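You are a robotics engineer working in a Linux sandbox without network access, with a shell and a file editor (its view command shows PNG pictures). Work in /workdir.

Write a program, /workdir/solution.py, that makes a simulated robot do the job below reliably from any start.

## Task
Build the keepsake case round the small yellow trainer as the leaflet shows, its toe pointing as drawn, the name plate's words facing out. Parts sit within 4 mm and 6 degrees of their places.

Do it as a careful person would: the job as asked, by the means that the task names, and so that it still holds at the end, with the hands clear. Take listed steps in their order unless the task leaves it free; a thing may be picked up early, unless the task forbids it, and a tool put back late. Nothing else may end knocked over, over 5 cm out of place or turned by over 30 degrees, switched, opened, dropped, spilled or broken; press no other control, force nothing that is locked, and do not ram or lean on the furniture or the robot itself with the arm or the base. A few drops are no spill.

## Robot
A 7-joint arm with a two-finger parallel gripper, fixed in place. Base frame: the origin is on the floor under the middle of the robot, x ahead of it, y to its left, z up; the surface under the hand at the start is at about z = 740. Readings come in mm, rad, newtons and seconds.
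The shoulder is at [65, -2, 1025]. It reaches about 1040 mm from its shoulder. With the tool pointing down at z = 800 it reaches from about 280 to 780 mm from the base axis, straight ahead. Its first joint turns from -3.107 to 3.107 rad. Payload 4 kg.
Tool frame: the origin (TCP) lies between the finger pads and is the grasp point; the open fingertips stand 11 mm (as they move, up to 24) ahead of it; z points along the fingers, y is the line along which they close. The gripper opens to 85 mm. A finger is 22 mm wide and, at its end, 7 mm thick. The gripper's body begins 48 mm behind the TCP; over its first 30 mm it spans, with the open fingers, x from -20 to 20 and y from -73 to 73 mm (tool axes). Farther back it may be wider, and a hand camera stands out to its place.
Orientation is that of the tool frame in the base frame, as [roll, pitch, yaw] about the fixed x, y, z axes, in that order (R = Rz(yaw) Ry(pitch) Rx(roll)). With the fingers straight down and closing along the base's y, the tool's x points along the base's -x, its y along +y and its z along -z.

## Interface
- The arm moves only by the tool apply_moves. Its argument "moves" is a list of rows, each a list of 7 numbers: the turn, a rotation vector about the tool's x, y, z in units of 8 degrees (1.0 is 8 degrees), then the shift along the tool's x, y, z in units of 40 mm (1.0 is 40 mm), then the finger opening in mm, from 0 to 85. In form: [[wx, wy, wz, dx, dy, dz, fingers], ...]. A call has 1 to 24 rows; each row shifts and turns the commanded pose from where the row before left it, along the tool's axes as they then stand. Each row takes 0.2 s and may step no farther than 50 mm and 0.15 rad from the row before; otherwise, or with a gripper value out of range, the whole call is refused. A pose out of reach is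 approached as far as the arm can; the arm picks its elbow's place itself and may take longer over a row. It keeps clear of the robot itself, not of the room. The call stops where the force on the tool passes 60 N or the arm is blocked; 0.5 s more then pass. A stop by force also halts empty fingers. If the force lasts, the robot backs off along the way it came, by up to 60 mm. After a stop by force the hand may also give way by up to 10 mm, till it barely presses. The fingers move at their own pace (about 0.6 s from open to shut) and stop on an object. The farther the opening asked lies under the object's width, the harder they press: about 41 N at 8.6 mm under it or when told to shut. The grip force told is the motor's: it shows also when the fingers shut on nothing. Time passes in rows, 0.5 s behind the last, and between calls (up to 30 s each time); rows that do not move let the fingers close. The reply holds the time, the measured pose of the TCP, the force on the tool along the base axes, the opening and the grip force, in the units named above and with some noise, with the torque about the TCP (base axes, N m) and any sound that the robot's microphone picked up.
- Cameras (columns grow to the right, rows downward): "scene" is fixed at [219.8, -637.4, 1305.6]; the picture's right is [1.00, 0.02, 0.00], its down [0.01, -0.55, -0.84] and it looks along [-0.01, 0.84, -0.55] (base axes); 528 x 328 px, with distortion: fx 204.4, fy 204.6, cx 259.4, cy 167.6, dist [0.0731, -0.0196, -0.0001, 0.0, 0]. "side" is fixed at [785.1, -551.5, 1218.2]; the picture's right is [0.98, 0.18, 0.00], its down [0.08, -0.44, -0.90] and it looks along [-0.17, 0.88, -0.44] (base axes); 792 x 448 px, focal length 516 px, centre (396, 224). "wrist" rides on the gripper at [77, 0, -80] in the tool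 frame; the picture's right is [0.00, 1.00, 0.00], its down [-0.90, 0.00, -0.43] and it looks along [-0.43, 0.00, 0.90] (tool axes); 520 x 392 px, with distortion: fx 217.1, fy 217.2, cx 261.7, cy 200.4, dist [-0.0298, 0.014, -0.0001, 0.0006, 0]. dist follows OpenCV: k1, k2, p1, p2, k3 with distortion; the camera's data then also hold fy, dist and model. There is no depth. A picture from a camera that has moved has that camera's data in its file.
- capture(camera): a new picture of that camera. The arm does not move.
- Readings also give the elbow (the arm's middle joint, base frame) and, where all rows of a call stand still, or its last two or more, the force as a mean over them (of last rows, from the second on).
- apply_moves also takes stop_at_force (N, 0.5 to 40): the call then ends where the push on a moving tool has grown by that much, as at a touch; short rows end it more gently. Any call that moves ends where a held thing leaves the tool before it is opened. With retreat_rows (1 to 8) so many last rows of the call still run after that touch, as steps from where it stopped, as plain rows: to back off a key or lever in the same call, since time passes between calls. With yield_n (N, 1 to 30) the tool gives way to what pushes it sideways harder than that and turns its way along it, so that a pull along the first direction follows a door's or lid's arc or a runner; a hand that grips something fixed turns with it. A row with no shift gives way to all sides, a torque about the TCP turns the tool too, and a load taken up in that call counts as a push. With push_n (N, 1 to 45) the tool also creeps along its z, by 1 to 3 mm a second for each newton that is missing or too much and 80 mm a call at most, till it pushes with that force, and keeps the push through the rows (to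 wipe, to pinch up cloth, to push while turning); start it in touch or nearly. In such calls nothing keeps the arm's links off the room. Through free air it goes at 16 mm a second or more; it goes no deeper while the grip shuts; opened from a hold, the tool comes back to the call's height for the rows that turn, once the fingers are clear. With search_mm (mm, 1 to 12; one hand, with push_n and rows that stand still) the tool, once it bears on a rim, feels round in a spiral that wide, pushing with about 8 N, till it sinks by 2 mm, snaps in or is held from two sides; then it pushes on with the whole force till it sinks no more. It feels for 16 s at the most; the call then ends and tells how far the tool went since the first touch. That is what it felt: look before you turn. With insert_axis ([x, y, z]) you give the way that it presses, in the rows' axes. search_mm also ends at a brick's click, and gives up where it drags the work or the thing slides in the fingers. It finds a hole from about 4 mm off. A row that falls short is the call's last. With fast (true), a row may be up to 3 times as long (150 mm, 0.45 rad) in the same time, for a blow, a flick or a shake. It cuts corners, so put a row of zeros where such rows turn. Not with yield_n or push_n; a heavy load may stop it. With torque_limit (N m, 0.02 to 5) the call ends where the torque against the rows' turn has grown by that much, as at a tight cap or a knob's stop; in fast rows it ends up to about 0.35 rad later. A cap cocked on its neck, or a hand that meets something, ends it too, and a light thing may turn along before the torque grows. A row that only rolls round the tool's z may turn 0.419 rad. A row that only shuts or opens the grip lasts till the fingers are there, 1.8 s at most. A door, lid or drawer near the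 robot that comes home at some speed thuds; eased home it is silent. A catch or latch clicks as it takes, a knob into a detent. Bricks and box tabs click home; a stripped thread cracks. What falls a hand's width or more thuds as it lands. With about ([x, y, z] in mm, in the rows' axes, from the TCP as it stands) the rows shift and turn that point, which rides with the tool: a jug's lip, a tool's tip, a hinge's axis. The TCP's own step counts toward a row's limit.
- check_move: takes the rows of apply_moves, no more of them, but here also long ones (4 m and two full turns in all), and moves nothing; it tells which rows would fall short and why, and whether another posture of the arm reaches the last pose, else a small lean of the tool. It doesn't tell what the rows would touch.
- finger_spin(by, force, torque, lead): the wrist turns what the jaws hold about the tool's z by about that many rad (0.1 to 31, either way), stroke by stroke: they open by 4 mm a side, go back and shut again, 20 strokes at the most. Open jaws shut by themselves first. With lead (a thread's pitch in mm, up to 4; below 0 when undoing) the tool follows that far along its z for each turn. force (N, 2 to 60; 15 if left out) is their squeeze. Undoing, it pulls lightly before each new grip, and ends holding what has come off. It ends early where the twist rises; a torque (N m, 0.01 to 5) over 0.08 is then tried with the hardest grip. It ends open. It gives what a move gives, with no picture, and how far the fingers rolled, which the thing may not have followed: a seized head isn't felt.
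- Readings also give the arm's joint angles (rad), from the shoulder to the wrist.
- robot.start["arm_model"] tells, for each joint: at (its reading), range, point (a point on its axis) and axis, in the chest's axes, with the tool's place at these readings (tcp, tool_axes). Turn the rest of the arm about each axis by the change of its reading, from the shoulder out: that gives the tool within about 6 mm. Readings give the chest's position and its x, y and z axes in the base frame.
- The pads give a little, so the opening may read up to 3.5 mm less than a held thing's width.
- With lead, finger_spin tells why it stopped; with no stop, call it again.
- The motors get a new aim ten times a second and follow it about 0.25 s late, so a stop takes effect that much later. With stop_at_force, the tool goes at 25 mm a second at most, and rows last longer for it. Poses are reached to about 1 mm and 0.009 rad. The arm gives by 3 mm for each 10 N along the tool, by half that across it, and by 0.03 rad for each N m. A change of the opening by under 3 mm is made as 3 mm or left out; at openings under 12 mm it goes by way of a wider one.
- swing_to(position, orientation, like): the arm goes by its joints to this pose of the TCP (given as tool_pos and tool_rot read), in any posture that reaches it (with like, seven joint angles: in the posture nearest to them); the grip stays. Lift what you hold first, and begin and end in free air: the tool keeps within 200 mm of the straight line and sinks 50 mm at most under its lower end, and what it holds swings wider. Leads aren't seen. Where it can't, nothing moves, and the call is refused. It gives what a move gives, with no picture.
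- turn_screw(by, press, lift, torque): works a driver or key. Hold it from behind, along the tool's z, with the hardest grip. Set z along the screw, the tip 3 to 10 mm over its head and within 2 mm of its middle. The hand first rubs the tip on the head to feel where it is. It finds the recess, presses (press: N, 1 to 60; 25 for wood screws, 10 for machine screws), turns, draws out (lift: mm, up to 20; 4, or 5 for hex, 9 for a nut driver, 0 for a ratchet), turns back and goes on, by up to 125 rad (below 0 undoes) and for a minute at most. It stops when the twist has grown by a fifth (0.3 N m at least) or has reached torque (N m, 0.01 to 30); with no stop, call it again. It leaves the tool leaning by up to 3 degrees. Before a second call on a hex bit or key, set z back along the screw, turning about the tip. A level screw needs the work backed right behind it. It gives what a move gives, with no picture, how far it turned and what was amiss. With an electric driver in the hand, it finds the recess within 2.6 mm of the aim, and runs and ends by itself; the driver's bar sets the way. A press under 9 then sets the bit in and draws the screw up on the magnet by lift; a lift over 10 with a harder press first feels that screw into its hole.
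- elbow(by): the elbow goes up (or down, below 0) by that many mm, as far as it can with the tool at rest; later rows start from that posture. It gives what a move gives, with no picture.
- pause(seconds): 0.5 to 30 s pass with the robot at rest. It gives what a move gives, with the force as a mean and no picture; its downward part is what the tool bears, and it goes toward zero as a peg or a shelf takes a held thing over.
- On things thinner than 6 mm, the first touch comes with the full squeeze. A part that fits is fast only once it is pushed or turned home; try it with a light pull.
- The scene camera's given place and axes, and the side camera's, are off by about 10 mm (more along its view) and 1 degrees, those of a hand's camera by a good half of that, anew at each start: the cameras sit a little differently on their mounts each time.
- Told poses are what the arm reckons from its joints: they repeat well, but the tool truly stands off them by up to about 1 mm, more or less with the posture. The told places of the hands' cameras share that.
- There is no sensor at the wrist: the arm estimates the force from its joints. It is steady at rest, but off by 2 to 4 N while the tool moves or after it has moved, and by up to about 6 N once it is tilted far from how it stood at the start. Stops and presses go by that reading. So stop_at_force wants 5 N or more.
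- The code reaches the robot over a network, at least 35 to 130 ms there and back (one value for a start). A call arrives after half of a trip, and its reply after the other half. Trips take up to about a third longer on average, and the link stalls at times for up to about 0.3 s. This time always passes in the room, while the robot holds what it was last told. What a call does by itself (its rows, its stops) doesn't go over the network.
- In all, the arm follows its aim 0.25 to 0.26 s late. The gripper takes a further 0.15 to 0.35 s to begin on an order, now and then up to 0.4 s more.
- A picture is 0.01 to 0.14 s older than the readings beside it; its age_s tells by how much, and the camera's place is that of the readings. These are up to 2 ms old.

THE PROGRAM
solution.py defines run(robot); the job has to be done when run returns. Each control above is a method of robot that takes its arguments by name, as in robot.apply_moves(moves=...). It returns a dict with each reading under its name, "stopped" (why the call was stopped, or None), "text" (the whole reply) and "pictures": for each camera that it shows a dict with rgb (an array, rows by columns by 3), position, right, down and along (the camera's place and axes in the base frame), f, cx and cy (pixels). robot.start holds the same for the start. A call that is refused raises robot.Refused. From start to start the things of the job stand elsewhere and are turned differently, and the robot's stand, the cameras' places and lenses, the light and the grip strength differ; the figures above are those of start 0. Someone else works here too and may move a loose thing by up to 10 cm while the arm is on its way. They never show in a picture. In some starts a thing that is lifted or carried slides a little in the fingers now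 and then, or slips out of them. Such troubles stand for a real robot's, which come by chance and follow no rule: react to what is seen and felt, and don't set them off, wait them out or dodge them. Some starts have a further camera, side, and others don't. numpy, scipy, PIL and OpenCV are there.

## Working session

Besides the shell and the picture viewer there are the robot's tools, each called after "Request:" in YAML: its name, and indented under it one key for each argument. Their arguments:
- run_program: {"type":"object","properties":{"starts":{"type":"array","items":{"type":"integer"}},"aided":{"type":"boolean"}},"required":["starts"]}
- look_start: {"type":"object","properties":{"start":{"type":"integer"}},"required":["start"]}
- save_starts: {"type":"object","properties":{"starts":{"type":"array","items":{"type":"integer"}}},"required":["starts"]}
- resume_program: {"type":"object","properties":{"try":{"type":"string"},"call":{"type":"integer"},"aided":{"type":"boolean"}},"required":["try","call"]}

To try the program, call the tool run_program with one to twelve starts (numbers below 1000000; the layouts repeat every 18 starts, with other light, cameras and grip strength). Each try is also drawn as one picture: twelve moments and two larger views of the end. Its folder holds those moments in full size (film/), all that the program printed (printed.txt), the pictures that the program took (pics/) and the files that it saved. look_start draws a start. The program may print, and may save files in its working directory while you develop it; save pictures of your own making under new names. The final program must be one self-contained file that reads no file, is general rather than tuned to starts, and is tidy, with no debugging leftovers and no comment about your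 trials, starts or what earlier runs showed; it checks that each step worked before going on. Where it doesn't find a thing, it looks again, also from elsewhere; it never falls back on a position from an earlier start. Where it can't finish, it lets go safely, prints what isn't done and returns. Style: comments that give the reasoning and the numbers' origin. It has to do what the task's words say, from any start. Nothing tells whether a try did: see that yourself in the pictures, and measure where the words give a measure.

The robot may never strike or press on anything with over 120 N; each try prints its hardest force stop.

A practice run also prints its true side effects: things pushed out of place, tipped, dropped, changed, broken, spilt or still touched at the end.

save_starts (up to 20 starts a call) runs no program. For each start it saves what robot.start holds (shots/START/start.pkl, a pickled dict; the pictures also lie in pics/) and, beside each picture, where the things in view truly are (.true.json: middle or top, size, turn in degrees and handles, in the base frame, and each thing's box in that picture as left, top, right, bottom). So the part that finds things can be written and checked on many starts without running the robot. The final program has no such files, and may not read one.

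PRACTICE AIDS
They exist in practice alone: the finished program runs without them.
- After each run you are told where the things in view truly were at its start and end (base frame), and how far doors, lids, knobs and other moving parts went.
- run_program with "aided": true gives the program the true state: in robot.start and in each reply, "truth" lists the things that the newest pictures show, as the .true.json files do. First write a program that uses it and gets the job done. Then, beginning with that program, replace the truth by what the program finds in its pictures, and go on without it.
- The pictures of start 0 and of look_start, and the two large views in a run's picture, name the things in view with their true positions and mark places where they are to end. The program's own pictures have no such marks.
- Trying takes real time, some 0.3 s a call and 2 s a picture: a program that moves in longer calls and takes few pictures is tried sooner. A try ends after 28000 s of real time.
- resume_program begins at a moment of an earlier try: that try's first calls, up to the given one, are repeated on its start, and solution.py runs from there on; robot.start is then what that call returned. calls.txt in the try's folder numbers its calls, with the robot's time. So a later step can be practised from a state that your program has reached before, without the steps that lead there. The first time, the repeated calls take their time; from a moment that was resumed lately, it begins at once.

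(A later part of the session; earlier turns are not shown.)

```bash
cd /workdir && wc -l src/*.py dev/*.py && cat src/a_geom.py src/b_arm.py
```

```text
   151 src/a_geom.py
   148 src/b_arm.py
    70 src/c_see.py
    76 src/d_search.py
   130 src/e_fit.py
   232 src/f_things.py
   199 src/f_zlost.py
   248 src/g_bench.py
   308 src/h_job.py
    11 dev/cal0.py
    46 dev/cal1.py
    18 dev/drop.py
     3 dev/ed.py
    26 dev/exp_drop.py
    43 dev/exp_mech.py
    44 dev/exp_raise.py
    22 dev/load5.py
    38 dev/lost.py
    14 dev/mont.py
    64 dev/motion.py
    46 dev/off.py
    26 dev/plan.py
    21 dev/shoe3d.py
     9 dev/slides.py
    13 dev/t.py
    56 dev/tail.py
    42 dev/vis0.py
    28 dev/vw.py
  2132 total
"""Build the keepsake case round the trainer, in the leaflet's order.

Units are mm and degrees; a pose is a 4x4 matrix in the robot's base frame.
"""
import copy
import itertools

import cv2
import numpy as np
from scipy.ndimage import maximum_filter
from scipy.spatial.transform import Rotation


class Trouble(Exception):
    """A step didn't work; the text says what was seen or felt."""


# --------------------------------------------------------------------------- poses

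def shift(x=0.0, y=0.0, z=0.0):
    pose = np.eye(4)
    pose[:3, 3] = x, y, z
    return pose


def turn(x=0.0, y=0.0, z=0.0):
    """The turn by a rotation vector in degrees."""
    pose = np.eye(4)
    pose[:3, :3] = cv2.Rodrigues(np.radians([x, y, z]))[0]
    return pose


def step(six):
    """A shift (mm) followed by a turn (degrees)."""
    return shift(*six[:3]) @ turn(*six[3:])


def six_of(pose):
    """The inverse of step()."""
    return np.r_[pose[:3, 3], Rotation.from_matrix(pose[:3, :3]).as_rotvec(degrees=True)]


def inv(pose):
    return np.linalg.inv(pose)


def carry(pose, points):
    return np.asarray(points, float) @ pose[:3, :3].T + pose[:3, 3]


def yaw_of(pose):
    return np.degrees(np.arctan2(pose[1, 0], pose[0, 0]))


def wrap(angle):
    return (angle + 180.0) % 360.0 - 180.0


def pointing_down(heading, lean=0.0):
    """The tool with its camera's side (x) towards `heading`.

    A lean above 0 tips the fingers away from that side and lowers the camera.
    """
    return turn(z=heading) @ turn(x=180) @ turn(y=-lean)


# --------------------------------------------------------------------------- boxes

class Boxes:
    """Solids as boxes: middles (n, 3), axes (n, 3, 3, in columns) and half sizes (n, 3)."""

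    def __init__(self, middle=(), axes=(), half=()):
        self.middle = np.reshape(middle, (-1, 3))
        self.axes = np.reshape(axes, (-1, 3, 3))
        self.half = np.reshape(half, (-1, 3))

    @staticmethod
    def of(*spans):
        """Boxes from (x0, x1, y0, y1, z0, z1)."""
        ends = np.array(spans, float).reshape(-1, 3, 2)
        return Boxes(ends.mean(2), [np.eye(3)] * len(ends), np.ptp(ends, axis=2) / 2)

    def at(self, pose):
        return Boxes(carry(pose, self.middle), pose[:3, :3] @ self.axes, self.half)

    def __add__(self, other):
        return Boxes(np.r_[self.middle, other.middle], np.r_[self.axes, other.axes],
                     np.r_[self.half, other.half])

    @property
    def heights(self):
        """The lowest and the highest z."""
        reach = (np.abs(self.axes[:, 2]) * self.half).sum(1)
        return (self.middle[:, 2] - reach).min(), (self.middle[:, 2] + reach).max()

    def gap(self, other, far=60.0):
        """The least gap to other boxes, up to `far`, by separating axes (never too wide)."""
        apart = other.middle[None] - self.middle[:, None]
        sizes = np.linalg.norm(self.half, axis=1)[:, None] + np.linalg.norm(other.half, axis=1)
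        i, j = np.nonzero(np.linalg.norm(apart, axis=2) < sizes + far)
        if not len(i):
            return far
        a, b = self.axes[i].transpose(0, 2, 1), other.axes[j].transpose(0, 2, 1)
        ways = np.concatenate([a, b, np.cross(a[:, :, None], b[:, None]).reshape(-1, 9, 3)], 1)
        length = np.linalg.norm(ways, axis=2)
        gaps = (np.abs(np.einsum('nwk,nk->nw', ways, apart[i, j]))
                - np.einsum('nwa,na->nw', np.abs(ways @ self.axes[i]), self.half[i])
                - np.einsum('nwa,na->nw', np.abs(ways @ other.axes[j]), other.half[j]))
        gaps = np.where(length > 1e-3, gaps / np.maximum(length, 1e-3), -np.inf)
        return min(far, gaps.max(1).min())

    def contain(self, points):
        return (np.abs((points - self.middle[:, None]) @ self.axes) < self.half[:, None]).all(2).any(0)

    def depth(self, eye, rays, slack=0.0):
        """After how many of their lengths the rays from `eye` meet a box that is shrunk by `slack`."""
        start = np.einsum('bk,bka->ba', eye - self.middle, self.axes)[:, None]
        way = rays @ self.axes
        way = np.where(np.abs(way) < 1e-9, 1e-9, way)
        half = np.maximum(self.half - slack, 0.2)[:, None]
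        one, two = (-half - start) / way, (half - start) / way
        enter, leave = np.minimum(one, two).max(2), np.maximum(one, two).min(2)
        return np.where((enter < leave) & (leave > 0), enter, np.inf).min(0, initial=np.inf)

    def hide(self, eye, points, slack=0.7):
        """Which points lie behind a box, seen from `eye`."""
        return self.depth(eye, points - eye, slack) < 1


def fingertip(opening):
    """How far the tips stand ahead of the TCP: 24 mm shut and 11 mm open, along an arc."""
    return 24.0 - 13.0 * (opening / 85.0) ** 2


def fingers(opening):
    """The fingers, their links and the palm in the tool frame, measured in pictures of them."""
    tip, pad = fingertip(opening), opening / 2
    wide = max(62.0, pad + 31)
    spans = [(-20, 20, -wide, wide, -100, -48)]
    for side in (-1, 1):
        spans += [(-11, 11, side * pad, side * (pad + 7.5), tip - 20, tip),
                  (-11, 11, side * pad, side * (pad + 14), tip - 38, tip - 20),
                  (-20, 20, side * (pad + 3), side * (pad + 31), -62, tip - 38)]
    return Boxes.of(*spans)


def hand(opening):
    """The fingers with what is behind them: the wrist, its plug and the camera."""
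    return fingers(opening) + Boxes.of((-42, 42, -42, 42, -350, -95), (-53, -28, -18, 18, -120, -80),
                                       (35, 98, -24, 24, -160, -80))


# --------------------------------------------------------------------------- the arm

class Arm:
    """Moves the tool, and keeps the commanded pose (`aim`) that rows are relative to."""

    # The wrist joint lies 309.5 mm behind the TCP. The arm holds it 265 (folded) to 735 mm
    # (stretched) from the shoulder. The last joint ends at 3.05 rad; beyond 2.45 the arm starts
    # to swing its elbow.
    WRIST, FOLD, STRETCH, ROLL = 309.5, 272.0, 728.0, 2.45

    def __init__(self, robot):
        self.robot = robot
        self.reading = robot.start
        self.aim = self.pose
        self.opening = 85.0
        model = robot.start['arm_model']
        chest = np.array(robot.start['chest axes']).T
        self.rest = np.array(model['at'])
        self.points = np.array(model['point']) @ chest.T + robot.start['chest position']
        self.axes = np.array(model['axis']) @ chest.T
        self.axes /= np.linalg.norm(self.axes, axis=1)[:, None]
        self.rest_pose = self.pose
        self.rest_pose[:3, 3] = chest @ model['tcp'] + robot.start['chest position']
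        self.shoulder = np.r_[self.points[0, :2], self.points[1, 2]]

    @property
    def pose(self):
        pose = shift(*self.reading['tool_pos'])
        pose[:3, :3] = Rotation.from_euler('xyz', self.reading['tool_rot']).as_matrix()
        return pose

    @property
    def gap(self):
        return self.reading['finger_gap']

    @property
    def force(self):
        return np.array(self.reading['wrist_force'])

    # ---- reach

    def bearing(self, point):
        return np.degrees(np.arctan2(point[1] - self.shoulder[1], point[0] - self.shoulder[0]))

    def wrist(self, poses):
        """From the shoulder to the wrist joint, for one pose or an array of them."""
        return poses[..., :3, 3] - self.WRIST * poses[..., :3, 2] - self.shoulder

    def spare_reach(self, poses):
        """How far the wrist could still go towards the shoulder or away from it."""
        distance = np.linalg.norm(self.wrist(poses), axis=-1)
        return np.minimum(self.STRETCH - distance, distance - self.FOLD)

    def roll(self, poses):
        """About where the last joint stands (degrees) with the elbow upright."""
        wrist = self.wrist(poses)
        return wrap(np.degrees(np.arctan2(poses[..., 0, 1], -poses[..., 1, 1])
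                               - np.arctan2(wrist[..., 1], wrist[..., 0])))

    def strain(self, poses, rise):
        """A cost for working at poses and up to `rise` above them; infinite beyond the limits."""
        spare = np.minimum(self.spare_reach(poses), self.spare_reach(shift(z=rise) @ poses))
        roll = np.abs(self.roll(poses))
        cost = np.maximum(0, 30 - spare) / 8 + np.maximum(0, roll - 125) / 12 + roll / 300
        # Swinging the elbow relieves the last joint, but not when the arm is nearly straight.
        return np.where((spare < 0) | (roll > 168) | (roll > 155) & (spare < 40), np.inf, cost)

    def forward(self, joints):
        """The tool's pose at these joint angles, and its Jacobian (in m and rad)."""
        moved, points, axes = np.eye(4), [], []
        for point, axis, angle in zip(self.points, self.axes, joints - self.rest):
            points.append(carry(moved, point))
            axes.append(moved[:3, :3] @ axis)
            moved = moved @ shift(*point) @ turn(*np.degrees(axis * angle)) @ shift(*-point)
        pose = moved @ self.rest_pose
        return pose, np.hstack([np.cross(axes, pose[:3, 3] - np.array(points)) / 1000, axes]).T

    def posture(self, pose):
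        """Joint angles for a pose, the elbow swung aside only as far as the last joint needs."""
        roll, free, best = np.radians(self.roll(pose)), [0, 1, 3, 4, 5, 6], None
        joints = np.array([np.radians(self.bearing(pose[:3, 3])), 0.7, 0, 1.3, 0, 1.15, roll])
        for swivel in (0.0, 0.3, 0.6, 0.9):
            joints[2] = -swivel * np.sign(roll)
            for _ in range(40):
                now, jacobian = self.forward(joints)
                miss = np.r_[(pose[:3, 3] - now[:3, 3]) / 1000,
                             cv2.Rodrigues(pose[:3, :3] @ now[:3, :3].T)[0].ravel()]
                if np.abs(miss).max() < 1e-3:
                    break
                jacobian = jacobian[:, free]
                change = jacobian.T @ np.linalg.solve(jacobian @ jacobian.T + 1e-4 * np.eye(6), miss)
                joints[free] += change * min(1.0, 0.3 / np.abs(change).max())
                joints[3] = max(joints[3], 0.1)
            if best is None or np.abs(miss).max() < 5e-3 and abs(joints[6]) < abs(best[6]):
                best = joints.copy()
            if abs(best[6]) < self.ROLL:
                break
        return best

    # ---- moves

    def swing(self, pose, joints, halvings=3):
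        """Go by the joints. A swing that is refused is halved, and an eighth of it is as good as straight."""
        try:
            self.reading = self.robot.swing_to(
                position=pose[:3, 3].tolist(), like=joints.tolist(),
                orientation=Rotation.from_matrix(pose[:3, :3]).as_euler('xyz').tolist())
        except self.robot.Refused:
            note('refused', halvings, joints, self.reading['joint angles'])
            if not halvings:
                return self.line(pose)
            halfway = (joints + self.reading['joint angles']) / 2
            return (self.swing(self.forward(halfway)[0], halfway, halvings - 1)
                    or self.swing(pose, joints, halvings - 1))
        self.aim = self.pose if self.reading['stopped'] else pose
        return self.reading['stopped']

    def line(self, *poses, speed=100.0, **options):
        """Go straight from pose to pose at `speed` mm/s; returns why it was stopped, if it was."""
        rows, aims = [], [self.aim]
        for pose in poses:
            whole = six_of(inv(aims[-1]) @ pose)
            # A row lasts 0.2 s. Turns count as if at an arm of 170 mm, which is 3 mm a degree.
            length = max(np.linalg.norm(whole[:3]), 3 * np.linalg.norm(whole[3:]))
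            count, start = max(1, int(np.ceil(length / (0.2 * speed)))), aims[-1]
            for k in range(1, count + 1):
                aims.append(start @ step(whole * k / count))
                row = six_of(inv(aims[-2]) @ aims[-1])
                rows.append([*(row[3:] / 8).tolist(), *(row[:3] / 40).tolist(), self.opening])
        for first in range(0, len(rows), 24):
            self.reading = self.robot.apply_moves(moves=rows[first:first + 24], **options)
            if self.reading['stopped']:
                # After a stop the robot aims at the point of the way that the tool has come to.
                way = [start @ step(share * six_of(inv(start) @ end))
                       for start, end in zip(aims, aims[1:]) for share in np.arange(0, 1, 0.05)]
                self.aim = min(way, key=lambda aim, at=self.pose: np.linalg.norm(aim[:3, 3] - at[:3, 3]))
                return self.reading['stopped']
        self.aim = aims[-1]
        return None

    def fingers(self, opening):
        self.opening = float(opening)
        self.reading = self.robot.apply_moves(moves=[[0, 0, 0, 0, 0, 0, self.opening]])

    def rest_a_moment(self):
        self.reading = self.robot.pause(seconds=0.5)
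```

```bash
cd /workdir && cat src/f_things.py src/f_zlost.py
```

```text
# --------------------------------------------------------------------------- the kit

def path(*points):
    """The edges from point to point."""
    return np.array(list(zip(points, points[1:])), float)


def outline(x0, x1, y0, y1, z):
    return path((x0, y0, z), (x1, y0, z), (x1, y1, z), (x0, y1, z), (x0, y0, z))


def uprights(spots, z0, z1):
    return np.array([((x, y, z0), (x, y, z1)) for x, y in spots], float)


def box_edges(x0, x1, y0, y1, z0, z1):
    return np.concatenate([outline(x0, x1, y0, y1, z1), outline(x0, x1, y0, y1, z0),
                           uprights(itertools.product((x0, x1), (y0, y1)), z0, z1)])


class Shape:
    """What a thing looks like and what room it takes, in its own frame.

    `spread` is how far it usually stands from where it is expected (a step() about its foot),
    `enough` the share of its edges that shows it to be there, `marks` as for search(), `twins`
    the turns that leave it looking much the same, though it isn't.
    """

    def __init__(self, colours, edges, solids, spread, enough=0.55, marks=None, twins=(), paint=None):
        self.colours, self.paint, self.glass = colours, paint, colours == 'glass'
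        self.edges, self.solids, self.spread = np.concatenate(edges), solids, spread
        self.enough, self.marks, self.twins = enough, marks, twins
        self.foot = shift(z=solids.heights[0])


# All sizes were measured in wrist pictures of the kit. The case's frame has its origin in the
# middle of the felt on the base's top, the plate's slot towards -y. A part's is in its top.
TABLE, TRAY, FLOOR = 740.0, 749.0, 760.0   # heights of the table, both trays and the base's top
FELT, RIM, LID_TOP = (-98, 98, -40, 40), (-129.7, 129.7, -87.8, 66.5), (-128, 128, -65, 65)
POST_HEIGHT, PEG = 102.0, 13.0
FREE = 36.0   # stands in for the depth of a place that has no rim: any touch within half of it is home
NOT_OAK = 'table white pine felt yellow'

BASE = Shape(
    'oak', [outline(*FELT, 1.3), outline(-30.5, 30.5, -78.1, -74.4, 0), outline(*RIM, 0)]
    + [outline(x - 4.8, x + 4.8, y - 4.8, y + 4.8, 0) for x in (-113, 113) for y in (-50, 50)],
    Boxes.of((*RIM, -20, 0)), (1.5, 1.5, 0.4, 0, 0, 0.5), twins=[180],
    marks=[('felt', ring(*FELT, 0, -6)), ('oak', ring(*FELT, 0, 6)),
           ('oak', ring(*RIM, 0, -6)), (NOT_OAK, ring(*RIM, -20, 8))])

# A post has grooves in its +x and +y faces, 3.8 mm wide with a mouth of 6.6 mm at the top.
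GROOVES = np.concatenate([path((-3.3, 9, 0), (-3.3, 3, 0), (3.3, 3, 0), (3.3, 9, 0)),
                          path((9, -3.3, 0), (3, -3.3, 0), (3, 3.3, 0), (9, 3.3, 0)),
                          uprights([(-1.9, 9), (1.9, 9), (9, -1.9), (9, 1.9)], -POST_HEIGHT, -10)])
POST = Shape(
    'oak', [GROOVES, path((-3.3, 9, 0), (-9, 9, 0), (-9, -9, 0), (9, -9, 0), (9, -3.3, 0)),
     path((3.3, 9, 0), (9, 9, 0), (9, 3.3, 0)), box_edges(-9, 9, -9, 9, -POST_HEIGHT, 0)[4:],
     box_edges(-4.5, 4.5, -4.5, 4.5, -POST_HEIGHT - PEG, -POST_HEIGHT)[4:]],
    Boxes.of((-9, 9, -9, 9, -POST_HEIGHT, 0), (-4.5, 4.5, -4.5, 4.5, -POST_HEIGHT - PEG, -POST_HEIGHT)),
    (1.5, 1.5, 0.3, 0, 0, 1.5))

# The back wall is a 4 mm board between two such posts, its felt and grooves towards -y.
WALL_ENDS = shift(x=-113) @ turn(z=-90), shift(x=113) @ turn(z=180)
WALL_BOARD = (-104, 104, -2, 2, -POST_HEIGHT, -2)
WALL = Shape(
    'oak felt', [box_edges(*WALL_BOARD)[:8:2]] + [carry(end, POST.edges) for end in WALL_ENDS],
    Boxes.of(WALL_BOARD) + POST.solids.at(WALL_ENDS[0]) + POST.solids.at(WALL_ENDS[1]),
    (1.5, 1.5, 0.3, 0, 0, 0.5), twins=[180],
    paint=lambda points, normals: 1 * ((normals[:, 1] < -1e-6) & (np.abs(points[:, 0]) < 104)))


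def slab(colours, length, height, **more):
    """A 3 mm sheet on its edge; between the rails of its holder it leans by 2 degrees or so."""
    span = (-length / 2, length / 2, -1.5, 1.5, -height, 0)
    return Shape(colours, [box_edges(*span)], Boxes.of(span), (2, 0.4, 0.3, 1.5, 0, 0.3), **more)


SHORT_PANE, LONG_PANE = slab('glass', 90, 100, enough=0.45), slab('glass', 216, 100, enough=0.45)
PLATE = slab('yellow pine', 60, 30, enough=0.65, paint=lambda points, normals: 1 * (
    (normals[:, 1] < 0) & (np.abs(points[:, 0]) < 27) & (np.abs(points[:, 2] + 11.5) < 9)))

# The lid may lie with one side on the board, tilted by some 4 degrees.
LID = Shape(
    'oak yellow', [outline(*LID_TOP, -20), outline(-29.5, 29.5, -6.5, 6.5, -0.7)],
    Boxes.of((*LID_TOP, -36, -20), (-30, 30, -7, 7, -20, 0)), (2, 2, 2, 2, 2, 1), enough=0.72,
    paint=lambda points, normals: 1 * (points[:, 2] > -19),
    marks=[('oak', ring(*LID_TOP, -20, -7)), ('oak', ring(*LID_TOP, -20, -35)),
           (NOT_OAK, ring(*LID_TOP, -20, 14))])

# The trainer's origin is under the middle of its sole, its toe towards +x. Its edges are the seams
# between yellow and white: the toe cap, the sole's sides, the eyelet strips and the heel patch.
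TRAINER = Shape(
    'yellow', [path((41, 19, 33.5), (50, 11, 34), (56, 2, 34.5), (57.5, -4, 34.5), (56, -11, 34.5),
          (50, -18, 34), (41, -24, 33.5)),
     path((-54, 22, 20), (-30, 21, 19), (-10, 22, 16), (10, 25, 14), (28, 27, 13), (45, 23, 12)),
     path((-54, -22, 20), (-30, -19, 19), (-5, -21, 15.5), (15, -26, 14), (32, -29, 13), (46, -27.5, 12))]
    + [path((-22, 13 * side, 65), (-21, 20.5 * side, 64), (0, 19.5 * side, 53), (16, 18.5 * side, 44.5),
            (22, 16 * side, 41), (23, 8 * side, 41)) for side in (-1, 1)]
    + [path((-56.5, 22 * side, 22), (-56.5, 22 * side, 47)) for side in (-1, 1)],
    Boxes.of((-80, -22, -19, 19, 0, 62), (-22, 10, -18, 18, 0, 44), (10, 70, -20, 15, 0, 30),
             (-84, -76, -8, 8, 0, 73)),
    (2, 2, 0.4, 0, 0, 1.5), enough=0.66, twins=[180],
    marks=[('yellow', [(x, y, 36) for x in (-40, -20, 0, 20) for y in (-23, 23)] + [(34, y, 36) for y in (-14, 0, 14)]),
           ('white', [(68, y, 26) for y in (-12, 0, 12)] + [(76, 0, 26)]),
           ('white pine', [(x, 0, 52) for x in (-10, 0, 10)]),
           ('pine table oak felt', ring(-84, 84, -32, 32, 26, 14, 4))])

# The rack holds the wall and the panes, the board the posts and the plate; the trainer stands on it.
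RACK_TOP, BOARD_TOP = (-145, 145, -100, 100), (-135, 135, -150, 150)
RACK = Shape(
    'pine', [outline(*RACK_TOP, 0)],
    Boxes.of((*RACK_TOP, -9, 0), *[(x - 13, x + 13, 57, 83, 0, 16) for x in (-113, 113)],
             *[(x - half, x + half, y + 2 * side, y + 8 * side, 0, 18)
               for x, y, half in ((0, 0, 70), (-70, -70, 30), (70, -70, 30)) for side in (-1, 1)]),
    (2, 2, 0.3, 0, 0, 0.7),
    marks=[('pine white', ring(*RACK_TOP, 0, -7)), ('pine white', ring(*RACK_TOP, 0, -50)),
           ('table white oak', ring(*RACK_TOP, 0, 7))])
BOARD = Shape(
    'pine', [outline(*BOARD_TOP, 0)],
    Boxes.of((*BOARD_TOP, -9, 0), *[(x - 13, x + 13, -88, -62, 0, 16) for x in (-105, -45)],
             *[(-95, -55, -128 + 2 * side, -128 + 8 * side, 0, 9) for side in (-1, 1)]),
    (2, 2, 0.3, 0, 0, 0.7),
    marks=[('pine oak', ring(*BOARD_TOP, 0, -7)), ('pine', ring(*BOARD_TOP, 0, -25)),
           ('table white oak', ring(*BOARD_TOP, 0, 7))])

# The leaflet's origin is the middle of its foot; it leans back (+y) by 25 degrees.
LEAFLET = Shape(
    'white oak yellow felt', [carry(turn(x=-25), path((-210, 0, 292), (-210, 0, 0), (210, 0, 0), (210, 0, 292)))],
    Boxes.of((-212, 212, -3, 6, 0, 295)).at(turn(x=-25)), (3, 3, 0, 0, 0, 1), enough=0.0,
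    marks=[('white', [(x, 3, 6) for x in range(-200, 201, 25)]),
           ('table pine oak', [(x, -10, 6) for x in range(-200, 201, 25)]),
           ('white', [(x, 0.466 * z, z) for x in (-200, 200) for z in (30, 70)]),
           ('table pine oak', [(x, 0.466 * z, z) for x in (-224, 224) for z in (30, 70)])])


class Thing:
    """A thing and where it is: `local` is its pose on its `bearer`, which it moves with.

    A thing that stands by itself has no bearer; `level` is the height of its origin then.
    """

    def __init__(self, name, shape, level=None, marks=()):
        self.name, self.shape, self.level, self.marks = name, shape, level, list(marks)
        self.bearer = self.local = None

    @property
    def pose(self):
        return self.local if self.bearer is None else self.bearer.pose @ self.local

    def put(self, pose, bearer=None):
        self.bearer, self.local = bearer, pose if bearer is None else inv(bearer.pose) @ pose


class Part(Thing):
    """A thing that goes into the case.

    `places` are the poses in the case that are equally right, `entry` is how deep it goes in.
    `holder` and `home` say where the kit keeps it, `sunk` how deep it stands in there.
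    """

    def __init__(self, name, shape, places, entry, grips, holder=None, home=None, sunk=FREE, level=None):
        super().__init__(name, shape, level)
        self.places, self.entry, self.grips = places, entry, grips
        self.holder, self.home, self.sunk = holder, home, sunk
        self.grip = self.place = None   # as chosen by Job.plan()
        self.taken_from = None          # the pose and the bearer before it was last picked up
        self.as_gripped = None          # how it looked in the fingers before it was lifted


class Grip:
    """The tool's pose on a part, for a point of the part that is to lie 11 mm behind the tips."""

    def __init__(self, point, heading, lean, width, cost, slope=0.0):
        self.width, self.cost = width, cost
        self.pose = (shift(*point) @ turn(y=slope) @ pointing_down(heading, lean)
                     @ shift(z=11 - fingertip(width)))
        self.opening = min(width + 22, 78)

    def holds(self, gap):
        """Whether the fingers are on the part; the pads may give by 3.5 mm, empty they read under 1."""
        return max(self.width - 3.5, 1.0) < gap < self.width + 2


def edge_grips(width, offsets):
    """From above, 25 mm down a top edge. Upright and central is best: the part can't swing then."""
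    return [Grip((x, 0, -25), heading, lean, width, abs(lean) / 10 + abs(x) / 15)
            for x in offsets for heading in (0, 180) for lean in range(-40, 21, 10)]


POST_GRIPS = [Grip((0, 0, -22), heading, lean, 18, abs(lean) / 10)
              for heading in (0, 90, 180, 270) for lean in range(-40, 21, 10)]
# The case leaves no room to take the trainer by its sides, so the heel's wall is pinched. That
# wall is 7 mm thick and slopes by 7 degrees; with the pads along it, the trainer hangs level.
TRAINER_GRIPS = [Grip((-76.5, 0, 55), heading, lean, 7, abs(lean) / 8, slope=7)
                 for heading in (90, 270) for lean in range(-30, 21, 10)]
# The slot is 25 mm from the long pane, too near for the fingers' links: the plate goes by its ends.
PLATE_GRIPS = [Grip((0, y, -5), heading, lean, 60, abs(lean) / 15 + abs(y) / 6)
               for y in (0, -4) for heading in (90, 270) for lean in range(-25, 26, 5)]
# The lid's handle is taken across or by its ends, whichever lets the tool lean out to reach it.
LID_GRIPS = [Grip((0, 0, -3 - 3 * (abs(lean) < 25)), heading, lean, width, abs(lean) / 15 + width / 60)
             for heading, width in ((0, 14), (90, 60), (180, 14), (270, 60)) for lean in range(-50, 21, 10)]


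def kit():
    """The base, the trays and the leaflet; and the parts in the leaflet's order."""
    base, leaflet = Thing('base', BASE, FLOOR), Thing('leaflet', LEAFLET, TABLE)
    # What stands on a tray at the start tells which way round it is.
    rack = Thing('rack', RACK, TRAY, [('oak felt', [(x, 70, 70) for x in range(-113, 114, 28)])])
    board = Thing('board', BOARD, TRAY, [('oak', [(x, -75, z) for x in (-105, -45) for z in (50, 90)])])

    def either_way(pose):
        return [pose, pose @ turn(z=180)]

    def pane(name, shape, place, home):
        return Part(name, shape, either_way(place), POST_HEIGHT, edge_grips(3, (0, -15, 15)), rack, home, 18)

    def post(name, place, x):
        return Part(name, POST, [place], PEG, POST_GRIPS, board, shift(x, -75, 118), 16)

    parts = [
        Part('back wall', WALL, [shift(0, 50, POST_HEIGHT)], PEG, edge_grips(4, (0, -15, 15)),
             rack, shift(0, 70, 118), 16),
        post('left post', shift(-113, -50, POST_HEIGHT), -105),
        post('right post', shift(113, -50, POST_HEIGHT) @ turn(z=90), -45),
        Part('trainer', TRAINER, [shift(0.7, 0.7, 1)], FREE, TRAINER_GRIPS, level=TRAY),
        pane('left pane', SHORT_PANE, shift(-113, 0, 100) @ turn(z=90), shift(-70, -70, 100)),
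        pane('right pane', SHORT_PANE, shift(113, 0, 100) @ turn(z=90), shift(70, -70, 100)),
        pane('long pane', LONG_PANE, shift(0, -50, 100), shift(0, 0, 100)),
        Part('name plate', PLATE, [shift(0, -76.25, 22)], 8, PLATE_GRIPS, board, shift(-75, -128, 30), 9),
        Part('lid', LID, either_way(shift(z=128)), 5, LID_GRIPS, level=TRAY + 36)]
    return [base, rack, board, leaflet], parts


# --------------------------------------------------------------------------- finding what has fallen

def tinted(colour, panes):
    """A colour as it shows through a number of panes, each of which pulls it towards blue-green."""
    return (-0.14, 0.06) + 0.68 ** panes * (np.array(colour) - (-0.14, 0.06))


class Clues:
    """Where a view shows colours that the known things don't account for.

    `known` are (boxes, their materials). For each material that is `wanted`, `odds` tells pixel by
    pixel how much better it fits there than what is known, as a logarithm.
    """

    def __init__(self, view, mount, cast, known, wanted):
        self.view, self.mount, self.eye = view, mount, view.eye(mount)
        rays, size = view.rays(mount)[::2, ::2], view.rgb.shape[1::-1]
        depths = {}
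        for boxes, names in known + [(view.in_front, 'mixed')]:
            depth = boxes.depth(self.eye, rays.reshape(-1, 3), slack=-7 * (names == 'mixed'))
            depth = cv2.resize(depth.reshape(rays.shape[:2]), size, interpolation=cv2.INTER_NEAREST)
            depths[names] = np.minimum(depths.get(names, np.inf), depth)
        glass = depths.pop('glass', np.inf)
        self.depth = np.min(list(depths.values()), axis=0)
        seen = np.minimum(cv2.GaussianBlur(chroma(view), (0, 0), 0.8) - cast, (1.0, 0.75))

        def around(mask):
            return cv2.dilate(mask.astype(np.uint8), np.ones((5, 5))) > 0

        def like(one, two):
            """From 0 to 1, for a range of colours. Strong ones vary more, the second ratio twice as much."""
            spread = (0.012 + 0.06 * np.linalg.norm(two)) * np.array([1, 2])
            off, way = (seen - one) / spread, (two - one) / spread + 1e-6
            return np.exp(-0.5 * ((off - np.clip(off @ way / (way @ way), 0, 1)[..., None] * way) ** 2).sum(2))

        glazed, bare = around(glass < self.depth), around(glass >= self.depth)

        def shows(name, panes=0):
            """Whether a material shows, through the known panes and `panes` more."""
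            colour = np.array(MATERIALS[name])
            plain = like(tinted(colour, 0.6), tinted(colour, 1.6)) if panes else like(0.75 * colour, 1.2 * colour)
            return np.maximum(bare * plain, glazed * like(tinted(colour, 1.5 * panes), tinted(colour, 1.4 + 1.5 * panes)))

        zones = {name: np.any([around(depth == self.depth) for names, depth in depths.items() if name in names], axis=0)
                 for name in MATERIALS if any(name in names for names in depths)}
        usual = np.max([zone * shows(name) for name, zone in zones.items()], axis=0).clip(0.15)
        odds = [np.max([zone * shows(name, 1) for name, zone in zones.items()], axis=0) if sought == 'glass'
                else shows(sought) for sought in wanted]
        self.odds = np.log((0.05 + np.array(odds, np.float32)) / (0.05 + usual)).astype(np.float32)
        # Nothing is gained on things of many colours. Glass isn't told from the blend along a rim.
        mixed = around(depths['mixed'] == self.depth)
        self.odds[:, mixed] = self.odds[:, mixed].clip(max=0)
        if wanted == ['glass']:
            self.odds[:, mixed | (sum(around(depth == self.depth) for depth in depths.values()) > 1)] = 0
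        self.odds[:, view.image.mean(2) < 14] = 0

    def softened(self, width, strict):
        """A copy in which the odds are a mean over `width` mm at the table, those below 0 scaled by `strict`."""
        clues = copy.copy(self)
        pixels = 0.4 * width * self.view.focal[0] / (self.eye[2] - TABLE)
        clues.odds = np.array([cv2.GaussianBlur(np.maximum(odds, strict * odds), (0, 0), pixels) for odds in self.odds])
        return clues

    def score(self, points, normals, kinds):
        """The odds summed over the pixels that a skin covers; a normal is as long as its patch is large."""
        sight = self.eye - points
        distance = np.linalg.norm(sight, axis=-1)
        area = np.maximum((normals * sight).sum(-1), 0) / distance ** 3
        pixels = np.round(self.view.pixels(points, self.mount)).astype(int)
        column, row = np.moveaxis(np.clip(pixels, 0, np.array(self.depth.shape[::-1]) - 1), -1, 0)
        shown = (pixels[..., 0] == column) & (pixels[..., 1] == row) & (distance < self.depth[row, column] + 2)
        return (area * shown * self.odds[kinds, row, column]).sum(-1) * self.view.focal.prod()


def skin(solids, pitch):
    """Points on the faces of boxes, about `pitch` apart, and normals as long as their share of the area."""
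    points, normals = [], []
    for middle, axes, half in zip(solids.middle, solids.axes, solids.half):
        counts = np.ceil(2 * half / pitch).astype(int)
        for way, side in itertools.product(range(3), (-1, 1)):
            ticks = [[side] if k == way else (2 * np.arange(n) + 1) / n - 1 for k, n in enumerate(counts)]
            face = np.stack(np.meshgrid(*ticks), -1).reshape(-1, 3) * half @ axes.T + middle
            points.append(face)
            normals.append(np.tile(side * axes[:, way] * 4 * half.prod() / half[way] / len(face), (len(face), 1)))
    points, normals = np.concatenate(points), np.concatenate(normals)
    return points, normals


class Cover:
    """Rates poses of a shape by how well it covers the clues, and by whether it could lie so.

    The shape is taken as points, `fine` of them along its diagonal. While a pose is still far off,
    what speaks against it counts only by the share `strict`.
    """

    def __init__(self, shape, clues, ground, fine, strict=1.0):
        self.size = np.linalg.norm(np.ptp(shape.edges.reshape(-1, 3), axis=0))
        points, normals = skin(shape.solids, self.size / fine)
        outer = ~shape.solids.contain(points + 0.5 * normals / np.linalg.norm(normals, axis=1)[:, None])
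        self.points, self.normals = points[outer], normals[outer]
        self.kinds = shape.paint(self.points, self.normals) if shape.paint else 0
        self.clues, self.ground = [clue.softened(self.size / fine, strict) for clue in clues], ground
        # What a perfect match would score, were the odds 1.
        self.worth = np.linalg.norm(self.normals, axis=1).sum() / 4 * sum(
            (clue.view.focal[0] / (clue.eye[2] - TABLE)) ** 2 for clue in clues)

    def spots(self, poses):
        return self.points @ poses[:, :3, :3].transpose(0, 2, 1) + poses[:, None, :3, 3]

    def __call__(self, poses):
        spots, normals = self.spots(poses), self.normals @ poses[:, :3, :3].transpose(0, 2, 1)
        score = sum(clue.score(spots, normals, self.kinds) for clue in self.clues) / self.worth
        room = self.ground.room(spots)
        # It neither floats nor sinks in, and it rather lies low.
        return (score - 0.004 * np.maximum(room.min(1) - 2, 0) - 0.1 * np.clip(-room - 1, 0, 10).mean(1)
                - 0.001 * (spots[..., 2].mean(1) - TABLE))


class Ground:
    """The height of what is known, in cells of 2 mm round a point."""

    def __init__(self, solids, middle, radius=500):
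        self.corner, self.heights = middle[:2] - radius, np.full((radius, radius), TABLE, np.float32)
        points = skin(solids, 1.5)[0]
        np.maximum.at(self.heights, self.cells(points), points[:, 2])

    def cells(self, points):
        cells = np.clip((points[..., :2] - self.corner) / 2, 0, len(self.heights) - 1).astype(int)
        return cells[..., 0], cells[..., 1]

    def room(self, points):
        return points[..., 2] - self.heights[self.cells(points)]


def likely_poses(shape, clues, ground, middle, radius, guesses=()):
    """The poses, lying any way, in which a shape best covers the clues; the best comes first.

    Thousands of random poses climb uphill in ever smaller steps, and the worse ones drop out.
    """
    random = np.random.default_rng(0)
    cover, about = Cover(shape, clues, ground, 7, 0.3), shift(*shape.solids.middle[0])
    places = np.r_[middle[:2], TABLE] + random.uniform((-radius, -radius, 0), (radius, radius, 150), (200000, 3))
    promise = sum(np.max([clue.score(places[:, None], (clue.eye - places)[:, None], kind)
                          for kind in range(len(clue.odds))], axis=0) for clue in cover.clues)
    poses = np.tile(np.eye(4), (4000, 1, 1))
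    poses[:, :3, 3] = places[np.argsort(-promise)[:8000:2]]
    poses[:, :3, :3] = Rotation.random(len(poses), random).as_matrix()
    # Half of them start square to the table, as things mostly lie.
    poses[::2, :3, :3] = (Rotation.from_euler('z', random.uniform(0, 7, (2000, 1))).as_matrix()
                          @ SQUARE_TURNS[random.integers(24, size=2000), :3, :3])
    poses = poses @ inv(about)
    poses[:, 2, 3] -= ground.room(cover.spots(poses)).min(1).clip(0)
    for keep, rounds, fine, strict in ((800, 20, 7, 0.2), (200, 50, 10, 0.5), (40, 150, 20, 1.0)):
        cover = Cover(shape, clues, ground, fine, strict)
        scores = cover(poses)
        poses = np.array([*poses[np.argsort(-scores)[:keep]], *guesses])
        scores, count = cover(poses), len(poses)
        for _ in range(rounds):
            # A step moves some of the freedoms, by little or much; now and then it turns the shape over.
            steps = random.normal(size=(count, 6)) * (random.random((count, 6)) < 0.5) * random.lognormal(size=(count, 1))
            moves = np.tile(np.eye(4), (count, 1, 1))
            moves[:, :3, 3] = steps[:, :3] * cover.size / fine / 5
            moves[:, :3, :3] = Rotation.from_rotvec(steps[:, 3:] / fine).as_matrix()
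            over = random.random(count) < 0.15
            moves[over] = SQUARE_TURNS[random.integers(24, size=over.sum())]
            moved = poses @ about @ moves @ inv(about)
            tried = cover(moved)
            poses[tried > scores], scores = moved[tried > scores], np.maximum(tried, scores)
    return poses[np.argsort(-scores)], cover


SQUARE_TURNS = np.array([turn(*vector) for vector in Rotation.create_group('O').as_rotvec(degrees=True)])


def best_fit(shape, poses, cover, views, mount, others):
    """Refine the best few of `poses` by their edges, each also in the ways round that look alike."""
    about, starts = shift(*shape.solids.middle[0]), []
    corners = shape.solids.half[0] * list(itertools.product((-1, 1), repeat=3))
    for pose in poses:
        spots = carry(pose @ about, corners)
        if len(starts) < 4 and all(np.linalg.norm(spots[:, None] - other, axis=2).min(1).max() > 5 for _, other in starts):
            starts.append((pose, spots))
    if shape.glass:
        views = [view.keen() for view in views]

    def refined(pose, reaches):
        fit = Fit(shape.edges, shape.solids, pose, others, views, mount, pose @ about, (4, 4, 4, 6, 6, 6), reaches=reaches)
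        fit.colours = cover(fit.pose[None])[0]
        fit.merit = fit.support + 0.5 * fit.colours / max(cover(poses[:1])[0], 0.1)
        return fit

    fit = max((refined(pose, reaches) for pose, _ in starts for reaches in ((9, 6, 4, 3, 2, 1.5), (3, 3, 2, 1.5))),
              key=lambda fit: fit.merit)
    alike = [way for way in SQUARE_TURNS if np.abs(np.abs(way[:3, :3]) @ corners[-1] - corners[-1]).max() < 6]
    fits = [refined(fit.pose @ about @ way @ inv(about), (3, 2, 1.5)) for way in alike]
    note('ways', np.sort([fit.merit for fit in fits])[::-1])
    return max(fits, key=lambda fit: fit.merit)
```

```bash
cd /workdir && cat src/g_bench.py
```

```text
# --------------------------------------------------------------------------- getting about

class Bench:
    """The arm among the things: what it sees of them, and the ways that keep clear of them."""

    TOP = Boxes.of((-1500, 1500, -1500, 1500, TABLE - 50, TABLE))

    def __init__(self, robot):
        self.robot, self.arm = robot, Arm(robot)
        self.mount = told_mount(robot.start['pictures']['wrist'], self.arm.pose)
        self.cast = None
        others, self.parts = kit()
        self.base, self.rack, self.board, self.leaflet = others
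        self.things = others + self.parts

    @property
    def held(self):
        return next((part for part in self.parts if part.bearer is self.arm), None)

    def solids(self, but=(), opaque=False):
        """The boxes of all that is known and not in the hand."""
        return sum((thing.shape.solids.at(thing.pose) for thing in self.things
                    if thing.local is not None and thing.bearer is not self.arm and thing not in but
                    and not (opaque and thing.shape.glass)), Boxes())

    def load(self):
        """The hand with what it holds, in the tool frame."""
        held = self.held
        return hand(self.arm.gap) + (held.shape.solids.at(held.local) if held else Boxes())

    @property
    def safe(self):
        """The height above which only the leaflet is in the way, wherever things are moved to."""
        return max([TRAY + 118] + [part.pose[2, 3] for part in self.parts if part.bearer is self.base]) + 25

    # ---- ways

    def column(self, pose, load, height):
        """Poses up from `pose` till `load` is above `height`; they bend in where the reach ends."""
        poses, rise = [pose], height - load.at(pose).heights[0]
        count = max(0, int(np.ceil(rise / 25)))
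        inward = turn(z=self.arm.bearing(pose[:3, 3]))[:3, 0] * -3
        for _ in range(count):
            pose = shift(z=rise / count) @ pose
            while self.arm.spare_reach(pose) < min(8, self.arm.spare_reach(shift(*inward) @ pose)):
                pose = shift(*inward) @ pose
            poses.append(pose)
        return poses

    def swing_room(self, postures, load):
        """The least gap on a swing by the joints through these postures."""
        solids = self.solids() + self.TOP
        return min(load.at(self.arm.forward(joints)[0]).gap(solids)
                   for one, two in zip(postures, postures[1:])
                   for joints in np.linspace(one, two, 3 + int(np.abs(two - one).max() / 0.06)))

    def travel(self, goal):
        """Straight up, over everything and straight down to `goal`, feeling for a touch there."""
        load = self.load()
        self.checked(self.arm.line(*self.column(self.arm.aim, load, self.safe + 10)[1:]))
        down = self.column(goal, load, self.safe + 10)[::-1]
        ends = [self.arm.aim, down[0]]
        postures = [np.array(self.arm.reading['joint angles']), self.arm.posture(down[0])]
        # A swing bulges and sags; if the plain one comes near anything, go higher and further in.
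        routes = []
        for rise, inward in ((0, 0), (40, 40), (80, 100), (140, 180)):
            stops = [shift(*turn(z=self.arm.bearing(end[:3, 3]))[:2, 0] * -min(
                inward, np.linalg.norm(end[:2, 3]) - 400), rise) @ end for end in ends if rise]
            joints = [self.arm.posture(stop) for stop in stops] + postures[1:]
            routes.append((self.swing_room(postures[:1] + joints, load), stops + ends[1:], joints))
            if routes[-1][0] >= min([22] + [load.at(end).gap(self.solids()) - 4 for end in ends]):
                break
        room, stops, joints = max(routes, key=lambda route: route[0])
        if room < 4:
            raise Trouble('there is no clear way for the hand')
        for stop, posture in zip(stops, joints):
            self.checked(self.arm.swing(stop, posture))
        self.checked(self.arm.line(*down[1:], stop_at_force=10))

    def checked(self, stopped):
        """For a move through what should be free air."""
        held = self.held
        if held and ('left the tool' in (stopped or '') or not held.grip.holds(self.arm.gap)):
            note('slipped', held, six_of(held.pose), six_of(held.taken_from[0]))
            held.put(*held.taken_from)
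            raise Trouble(f'the {held.name} slipped out of the fingers')
        if stopped:
            raise Trouble(f'the arm was stopped on its way ({stopped})')

    # ---- pictures

    def shoot(self):
        """A picture at rest, as it may be 0.14 s older than the arm's reading."""
        self.arm.rest_a_moment()
        return View(self.robot.capture(camera='wrist')['pictures']['wrist'], self.arm.pose, self.arm.gap)

    def past_the_load(self, view):
        held = self.held
        return view.behind(held.shape.solids.at(held.pose)) if held and not held.shape.glass else view

    def gaze(self):
        """The camera's best line of sight past the fingers and what they hold, in the tool frame."""
        # The fingers fill the picture's lower part; the rest is centred 10 degrees off the tool's z.
        lines = np.array([turn(y=out)[:3, 2] for out in (-10, -3, 4, 10)])
        held, eye = self.held, self.mount[:3, 3]
        if held is None:
            return lines[0]
        return lines[held.shape.solids.at(held.local).hide(eye, eye + 300 * lines, slack=-8).argmin()]

    def look_at(self, point, headings, lean=0.0, higher=0.0):
        """A view of a point from over everything, from the nearest pose to those asked for."""
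        load, solids, options, gaze = self.load(), self.solids(), [], self.gaze()
        for heading, aside, out, more in itertools.product(
                headings, (0, -25, 25, -50, 50), (0, 15, 30, 45, 60), (0, 40, 80)):
            pose = pointing_down(heading + aside, lean - out)
            sight = pose[:3, :3] @ gaze
            pose[:3, 3] = point - pose[:3, :3] @ self.mount[:3, 3]
            back = (self.safe + 10 + higher + more - load.at(pose).heights[0]) / -sight[2]
            pose[:3, 3] -= back * sight
            roll = abs(self.arm.roll(pose))
            if self.arm.spare_reach(pose) > 10 and roll < 140 and 0 < back < 700:
                options.append((abs(aside) / 25 + out / 15 + more / 40 + roll / 200, pose))
        for _, pose in sorted(options, key=lambda option: option[0]):
            if load.at(pose).gap(solids) > 25:
                self.travel(pose)
                return self.past_the_load(self.shoot())
        raise Trouble('there is no place to look from')

    def look_round(self, point, higher=0.0):
        """Two views of a point, from sides at right angles."""
        return [self.look_at(point, [self.arm.bearing(point) + side], higher=higher) for side in (-45, 45)]

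    def look_about(self, point, higher=0.0):
        """Four views of a point, each slanting by some 30 degrees from another side."""
        return [self.look_at(point, [self.arm.bearing(point) + side], lean, higher)
                for side, lean in ((-45, 20), (-45, -40), (45, -40), (45, 20))]

    # ---- finding things

    def fit(self, thing, views, pose=None, hunt=3.0, **options):
        pose, shape = thing.pose if pose is None else pose, thing.shape
        options.setdefault('spread', shape.spread)
        fit = Fit(shape.edges, shape.solids, pose, self.solids([thing], opaque=True), views, self.mount,
                  pose @ shape.foot, hunt=hunt, **options)
        fit.good = fit.support >= shape.enough and fit.weakest >= 0.6 * shape.enough
        return fit

    def spot(self, thing, views, middle, radius, marks=()):
        """A loose thing's rough pose by its colours, and how well they agree."""
        marks, middle = thing.shape.marks + list(marks), np.r_[middle[:2], thing.level]
        pose, _ = search(marks, views, self.mount, self.cast, middle, radius, range(0, 360, 5), 5)
        return search(marks, views, self.mount, self.cast, pose[:3, 3], 16, yaw_of(pose) + np.arange(-6, 7), 2)

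    def settle(self, thing, views, pose, hunt=5.0):
        """The best fit near a rough pose, or near one of its twins if that is clearly better."""
        # Any one way of closing in may be caught by a wrong edge; bold outlines allow a second one.
        ways = [dict(hunt=hunt)] + [dict(hunt=0, reaches=(12, 8, 5, 3))] * (thing.bearer is None)
        fits = [max((self.fit(thing, views, self.fit(thing, views, pose @ turn(z=angle), **way).pose, hunt - 3)
                     for way in ways), key=lambda fit: fit.support) for angle in (0, *thing.shape.twins)]
        note('twins', thing.name, [round(float(fit.support), 2) for fit in fits])
        return max(fits, key=lambda fit: fit.support + 0.1 * (fit is fits[0]))

    def confirm(self, thing, views):
        """Whether the base or a tray is about where it was; if so, it is measured afresh."""
        if thing is self.base and self.parts[-1].bearer is thing:
            return True   # the lid hides it
        fit = self.fit(thing, views)
        note('confirm', thing, fit)
        if fit.good:
            thing.put(shift(*fit.pose[:2, 3], thing.level) @ turn(z=yaw_of(fit.pose)))
        return fit.good

    def survey(self):
        """Find everything: first from high up, then, with the camera's mount known, exactly."""
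        loose = [thing for thing in self.things if thing.level]
        views = []
        # A view takes in some 100 degrees; the later rounds look further out and from elsewhere.
        for bearings, radius in (((70, 45, 20, -5), 400), ((95, -30, -55), 400), ((-15, 10, 35, 60), 500)):
            for bearing in bearings:
                self.travel(turn(z=bearing) @ shift(radius, 0, 1130) @ pointing_down(0, -35))
                views.append(self.shoot())
            self.cast = table_chroma(views)
            middle = np.mean([view.tool[:2, 3] for view in views], axis=0) * 1.6
            found = {thing: self.spot(thing, views, middle, 560, thing.marks) for thing in loose}
            missing = [thing.name for thing in loose if found[thing][1] < 0.6]
            note('survey', {t.name: (six_of(p)[[0, 1, 5]].round(), round(float(s), 2)) for t, (p, s) in found.items()})
            if not missing:
                break
        else:
            raise Trouble(f'not found: {", ".join(missing)}')
        for thing in loose:
            thing.put(found[thing][0])
        for part in self.parts:
            if part.holder:
                part.put(part.holder.pose @ part.home, part.holder)
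        views += self.calibrate(views)
        for thing in loose[1:]:
            fit = self.settle(thing, views, self.spot(thing, views, thing.pose[:3, 3], 40, thing.marks)[0])
            note('settled', thing, fit)
            thing.put(fit.pose)
        for tray in (self.rack, self.board):
            self.turn_right_way(tray, views)

    def turn_right_way(self, tray, views):
        """A tray's outline fits both ways round; the right one is that in which its parts show."""
        poses, shown = [tray.pose, tray.pose @ turn(z=180)], []
        for pose in poses:
            tray.put(pose)
            shown.append(sum(self.fit(part, views).support for part in self.parts if part.bearer is tray))
        note('right way', tray.name, np.array(shown))
        tray.put(poses[np.argmax(shown)])

    def calibrate(self, far_views):
        """Measure the base and the camera's mount together, from four sides; returns those views.

        Turned about the base, an error of the mount moves round with the hand, and so shows.
        """
        point = self.base.pose[:3, 3]
        views = [self.look_at(point, [self.arm.bearing(point) + side]) for side in (-130, -45, 45, 130)]
        free = dict(spread=(10, 10, 0, 0, 0, 3), mount_spread=(6, 6, 6, 0.7, 0.7, 0.7))
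        others = self.solids([self.base], opaque=True)
        # The felt comes first, as its bold outline can be caught from far off.
        felt = Fit(BASE.edges[:4], BASE.solids, self.base.pose, others, views + far_views, self.mount,
                   self.base.pose, reaches=(24, 16, 10, 6, 3), **free)
        fit = max((Fit(BASE.edges, BASE.solids, pose, others, views + far_views, felt.mount, pose, **free)
                   for pose in (felt.pose, felt.pose @ turn(z=180))), key=lambda fit: fit.support)
        note('calibrated', self.base, fit, six_of(inv(self.mount) @ fit.mount))
        if fit.support < 0.8:
            raise Trouble('the views of the base do not agree')
        self.mount = fit.mount
        self.base.put(fit.pose)
        return views

    def find_again(self, thing):
        """Look for a loose thing that isn't where it was; it may have been moved by 100 mm."""
        point = thing.pose[:3, 3]
        views = []
        for higher, radius in ((80, 140), (180, 300)):
            views += self.look_round(point, higher)
            pose, _ = self.spot(thing, views, point, radius)
            if thing.shape in (RACK, BOARD) and abs(wrap(yaw_of(pose) - yaw_of(thing.pose))) > 90:
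                pose = pose @ turn(z=180)
            fit = self.settle(thing, views, pose)
            note('found again', thing, fit)
            if fit.good:
                return thing.put(fit.pose)
        raise Trouble(f'the {thing.name} is not to be found')
```

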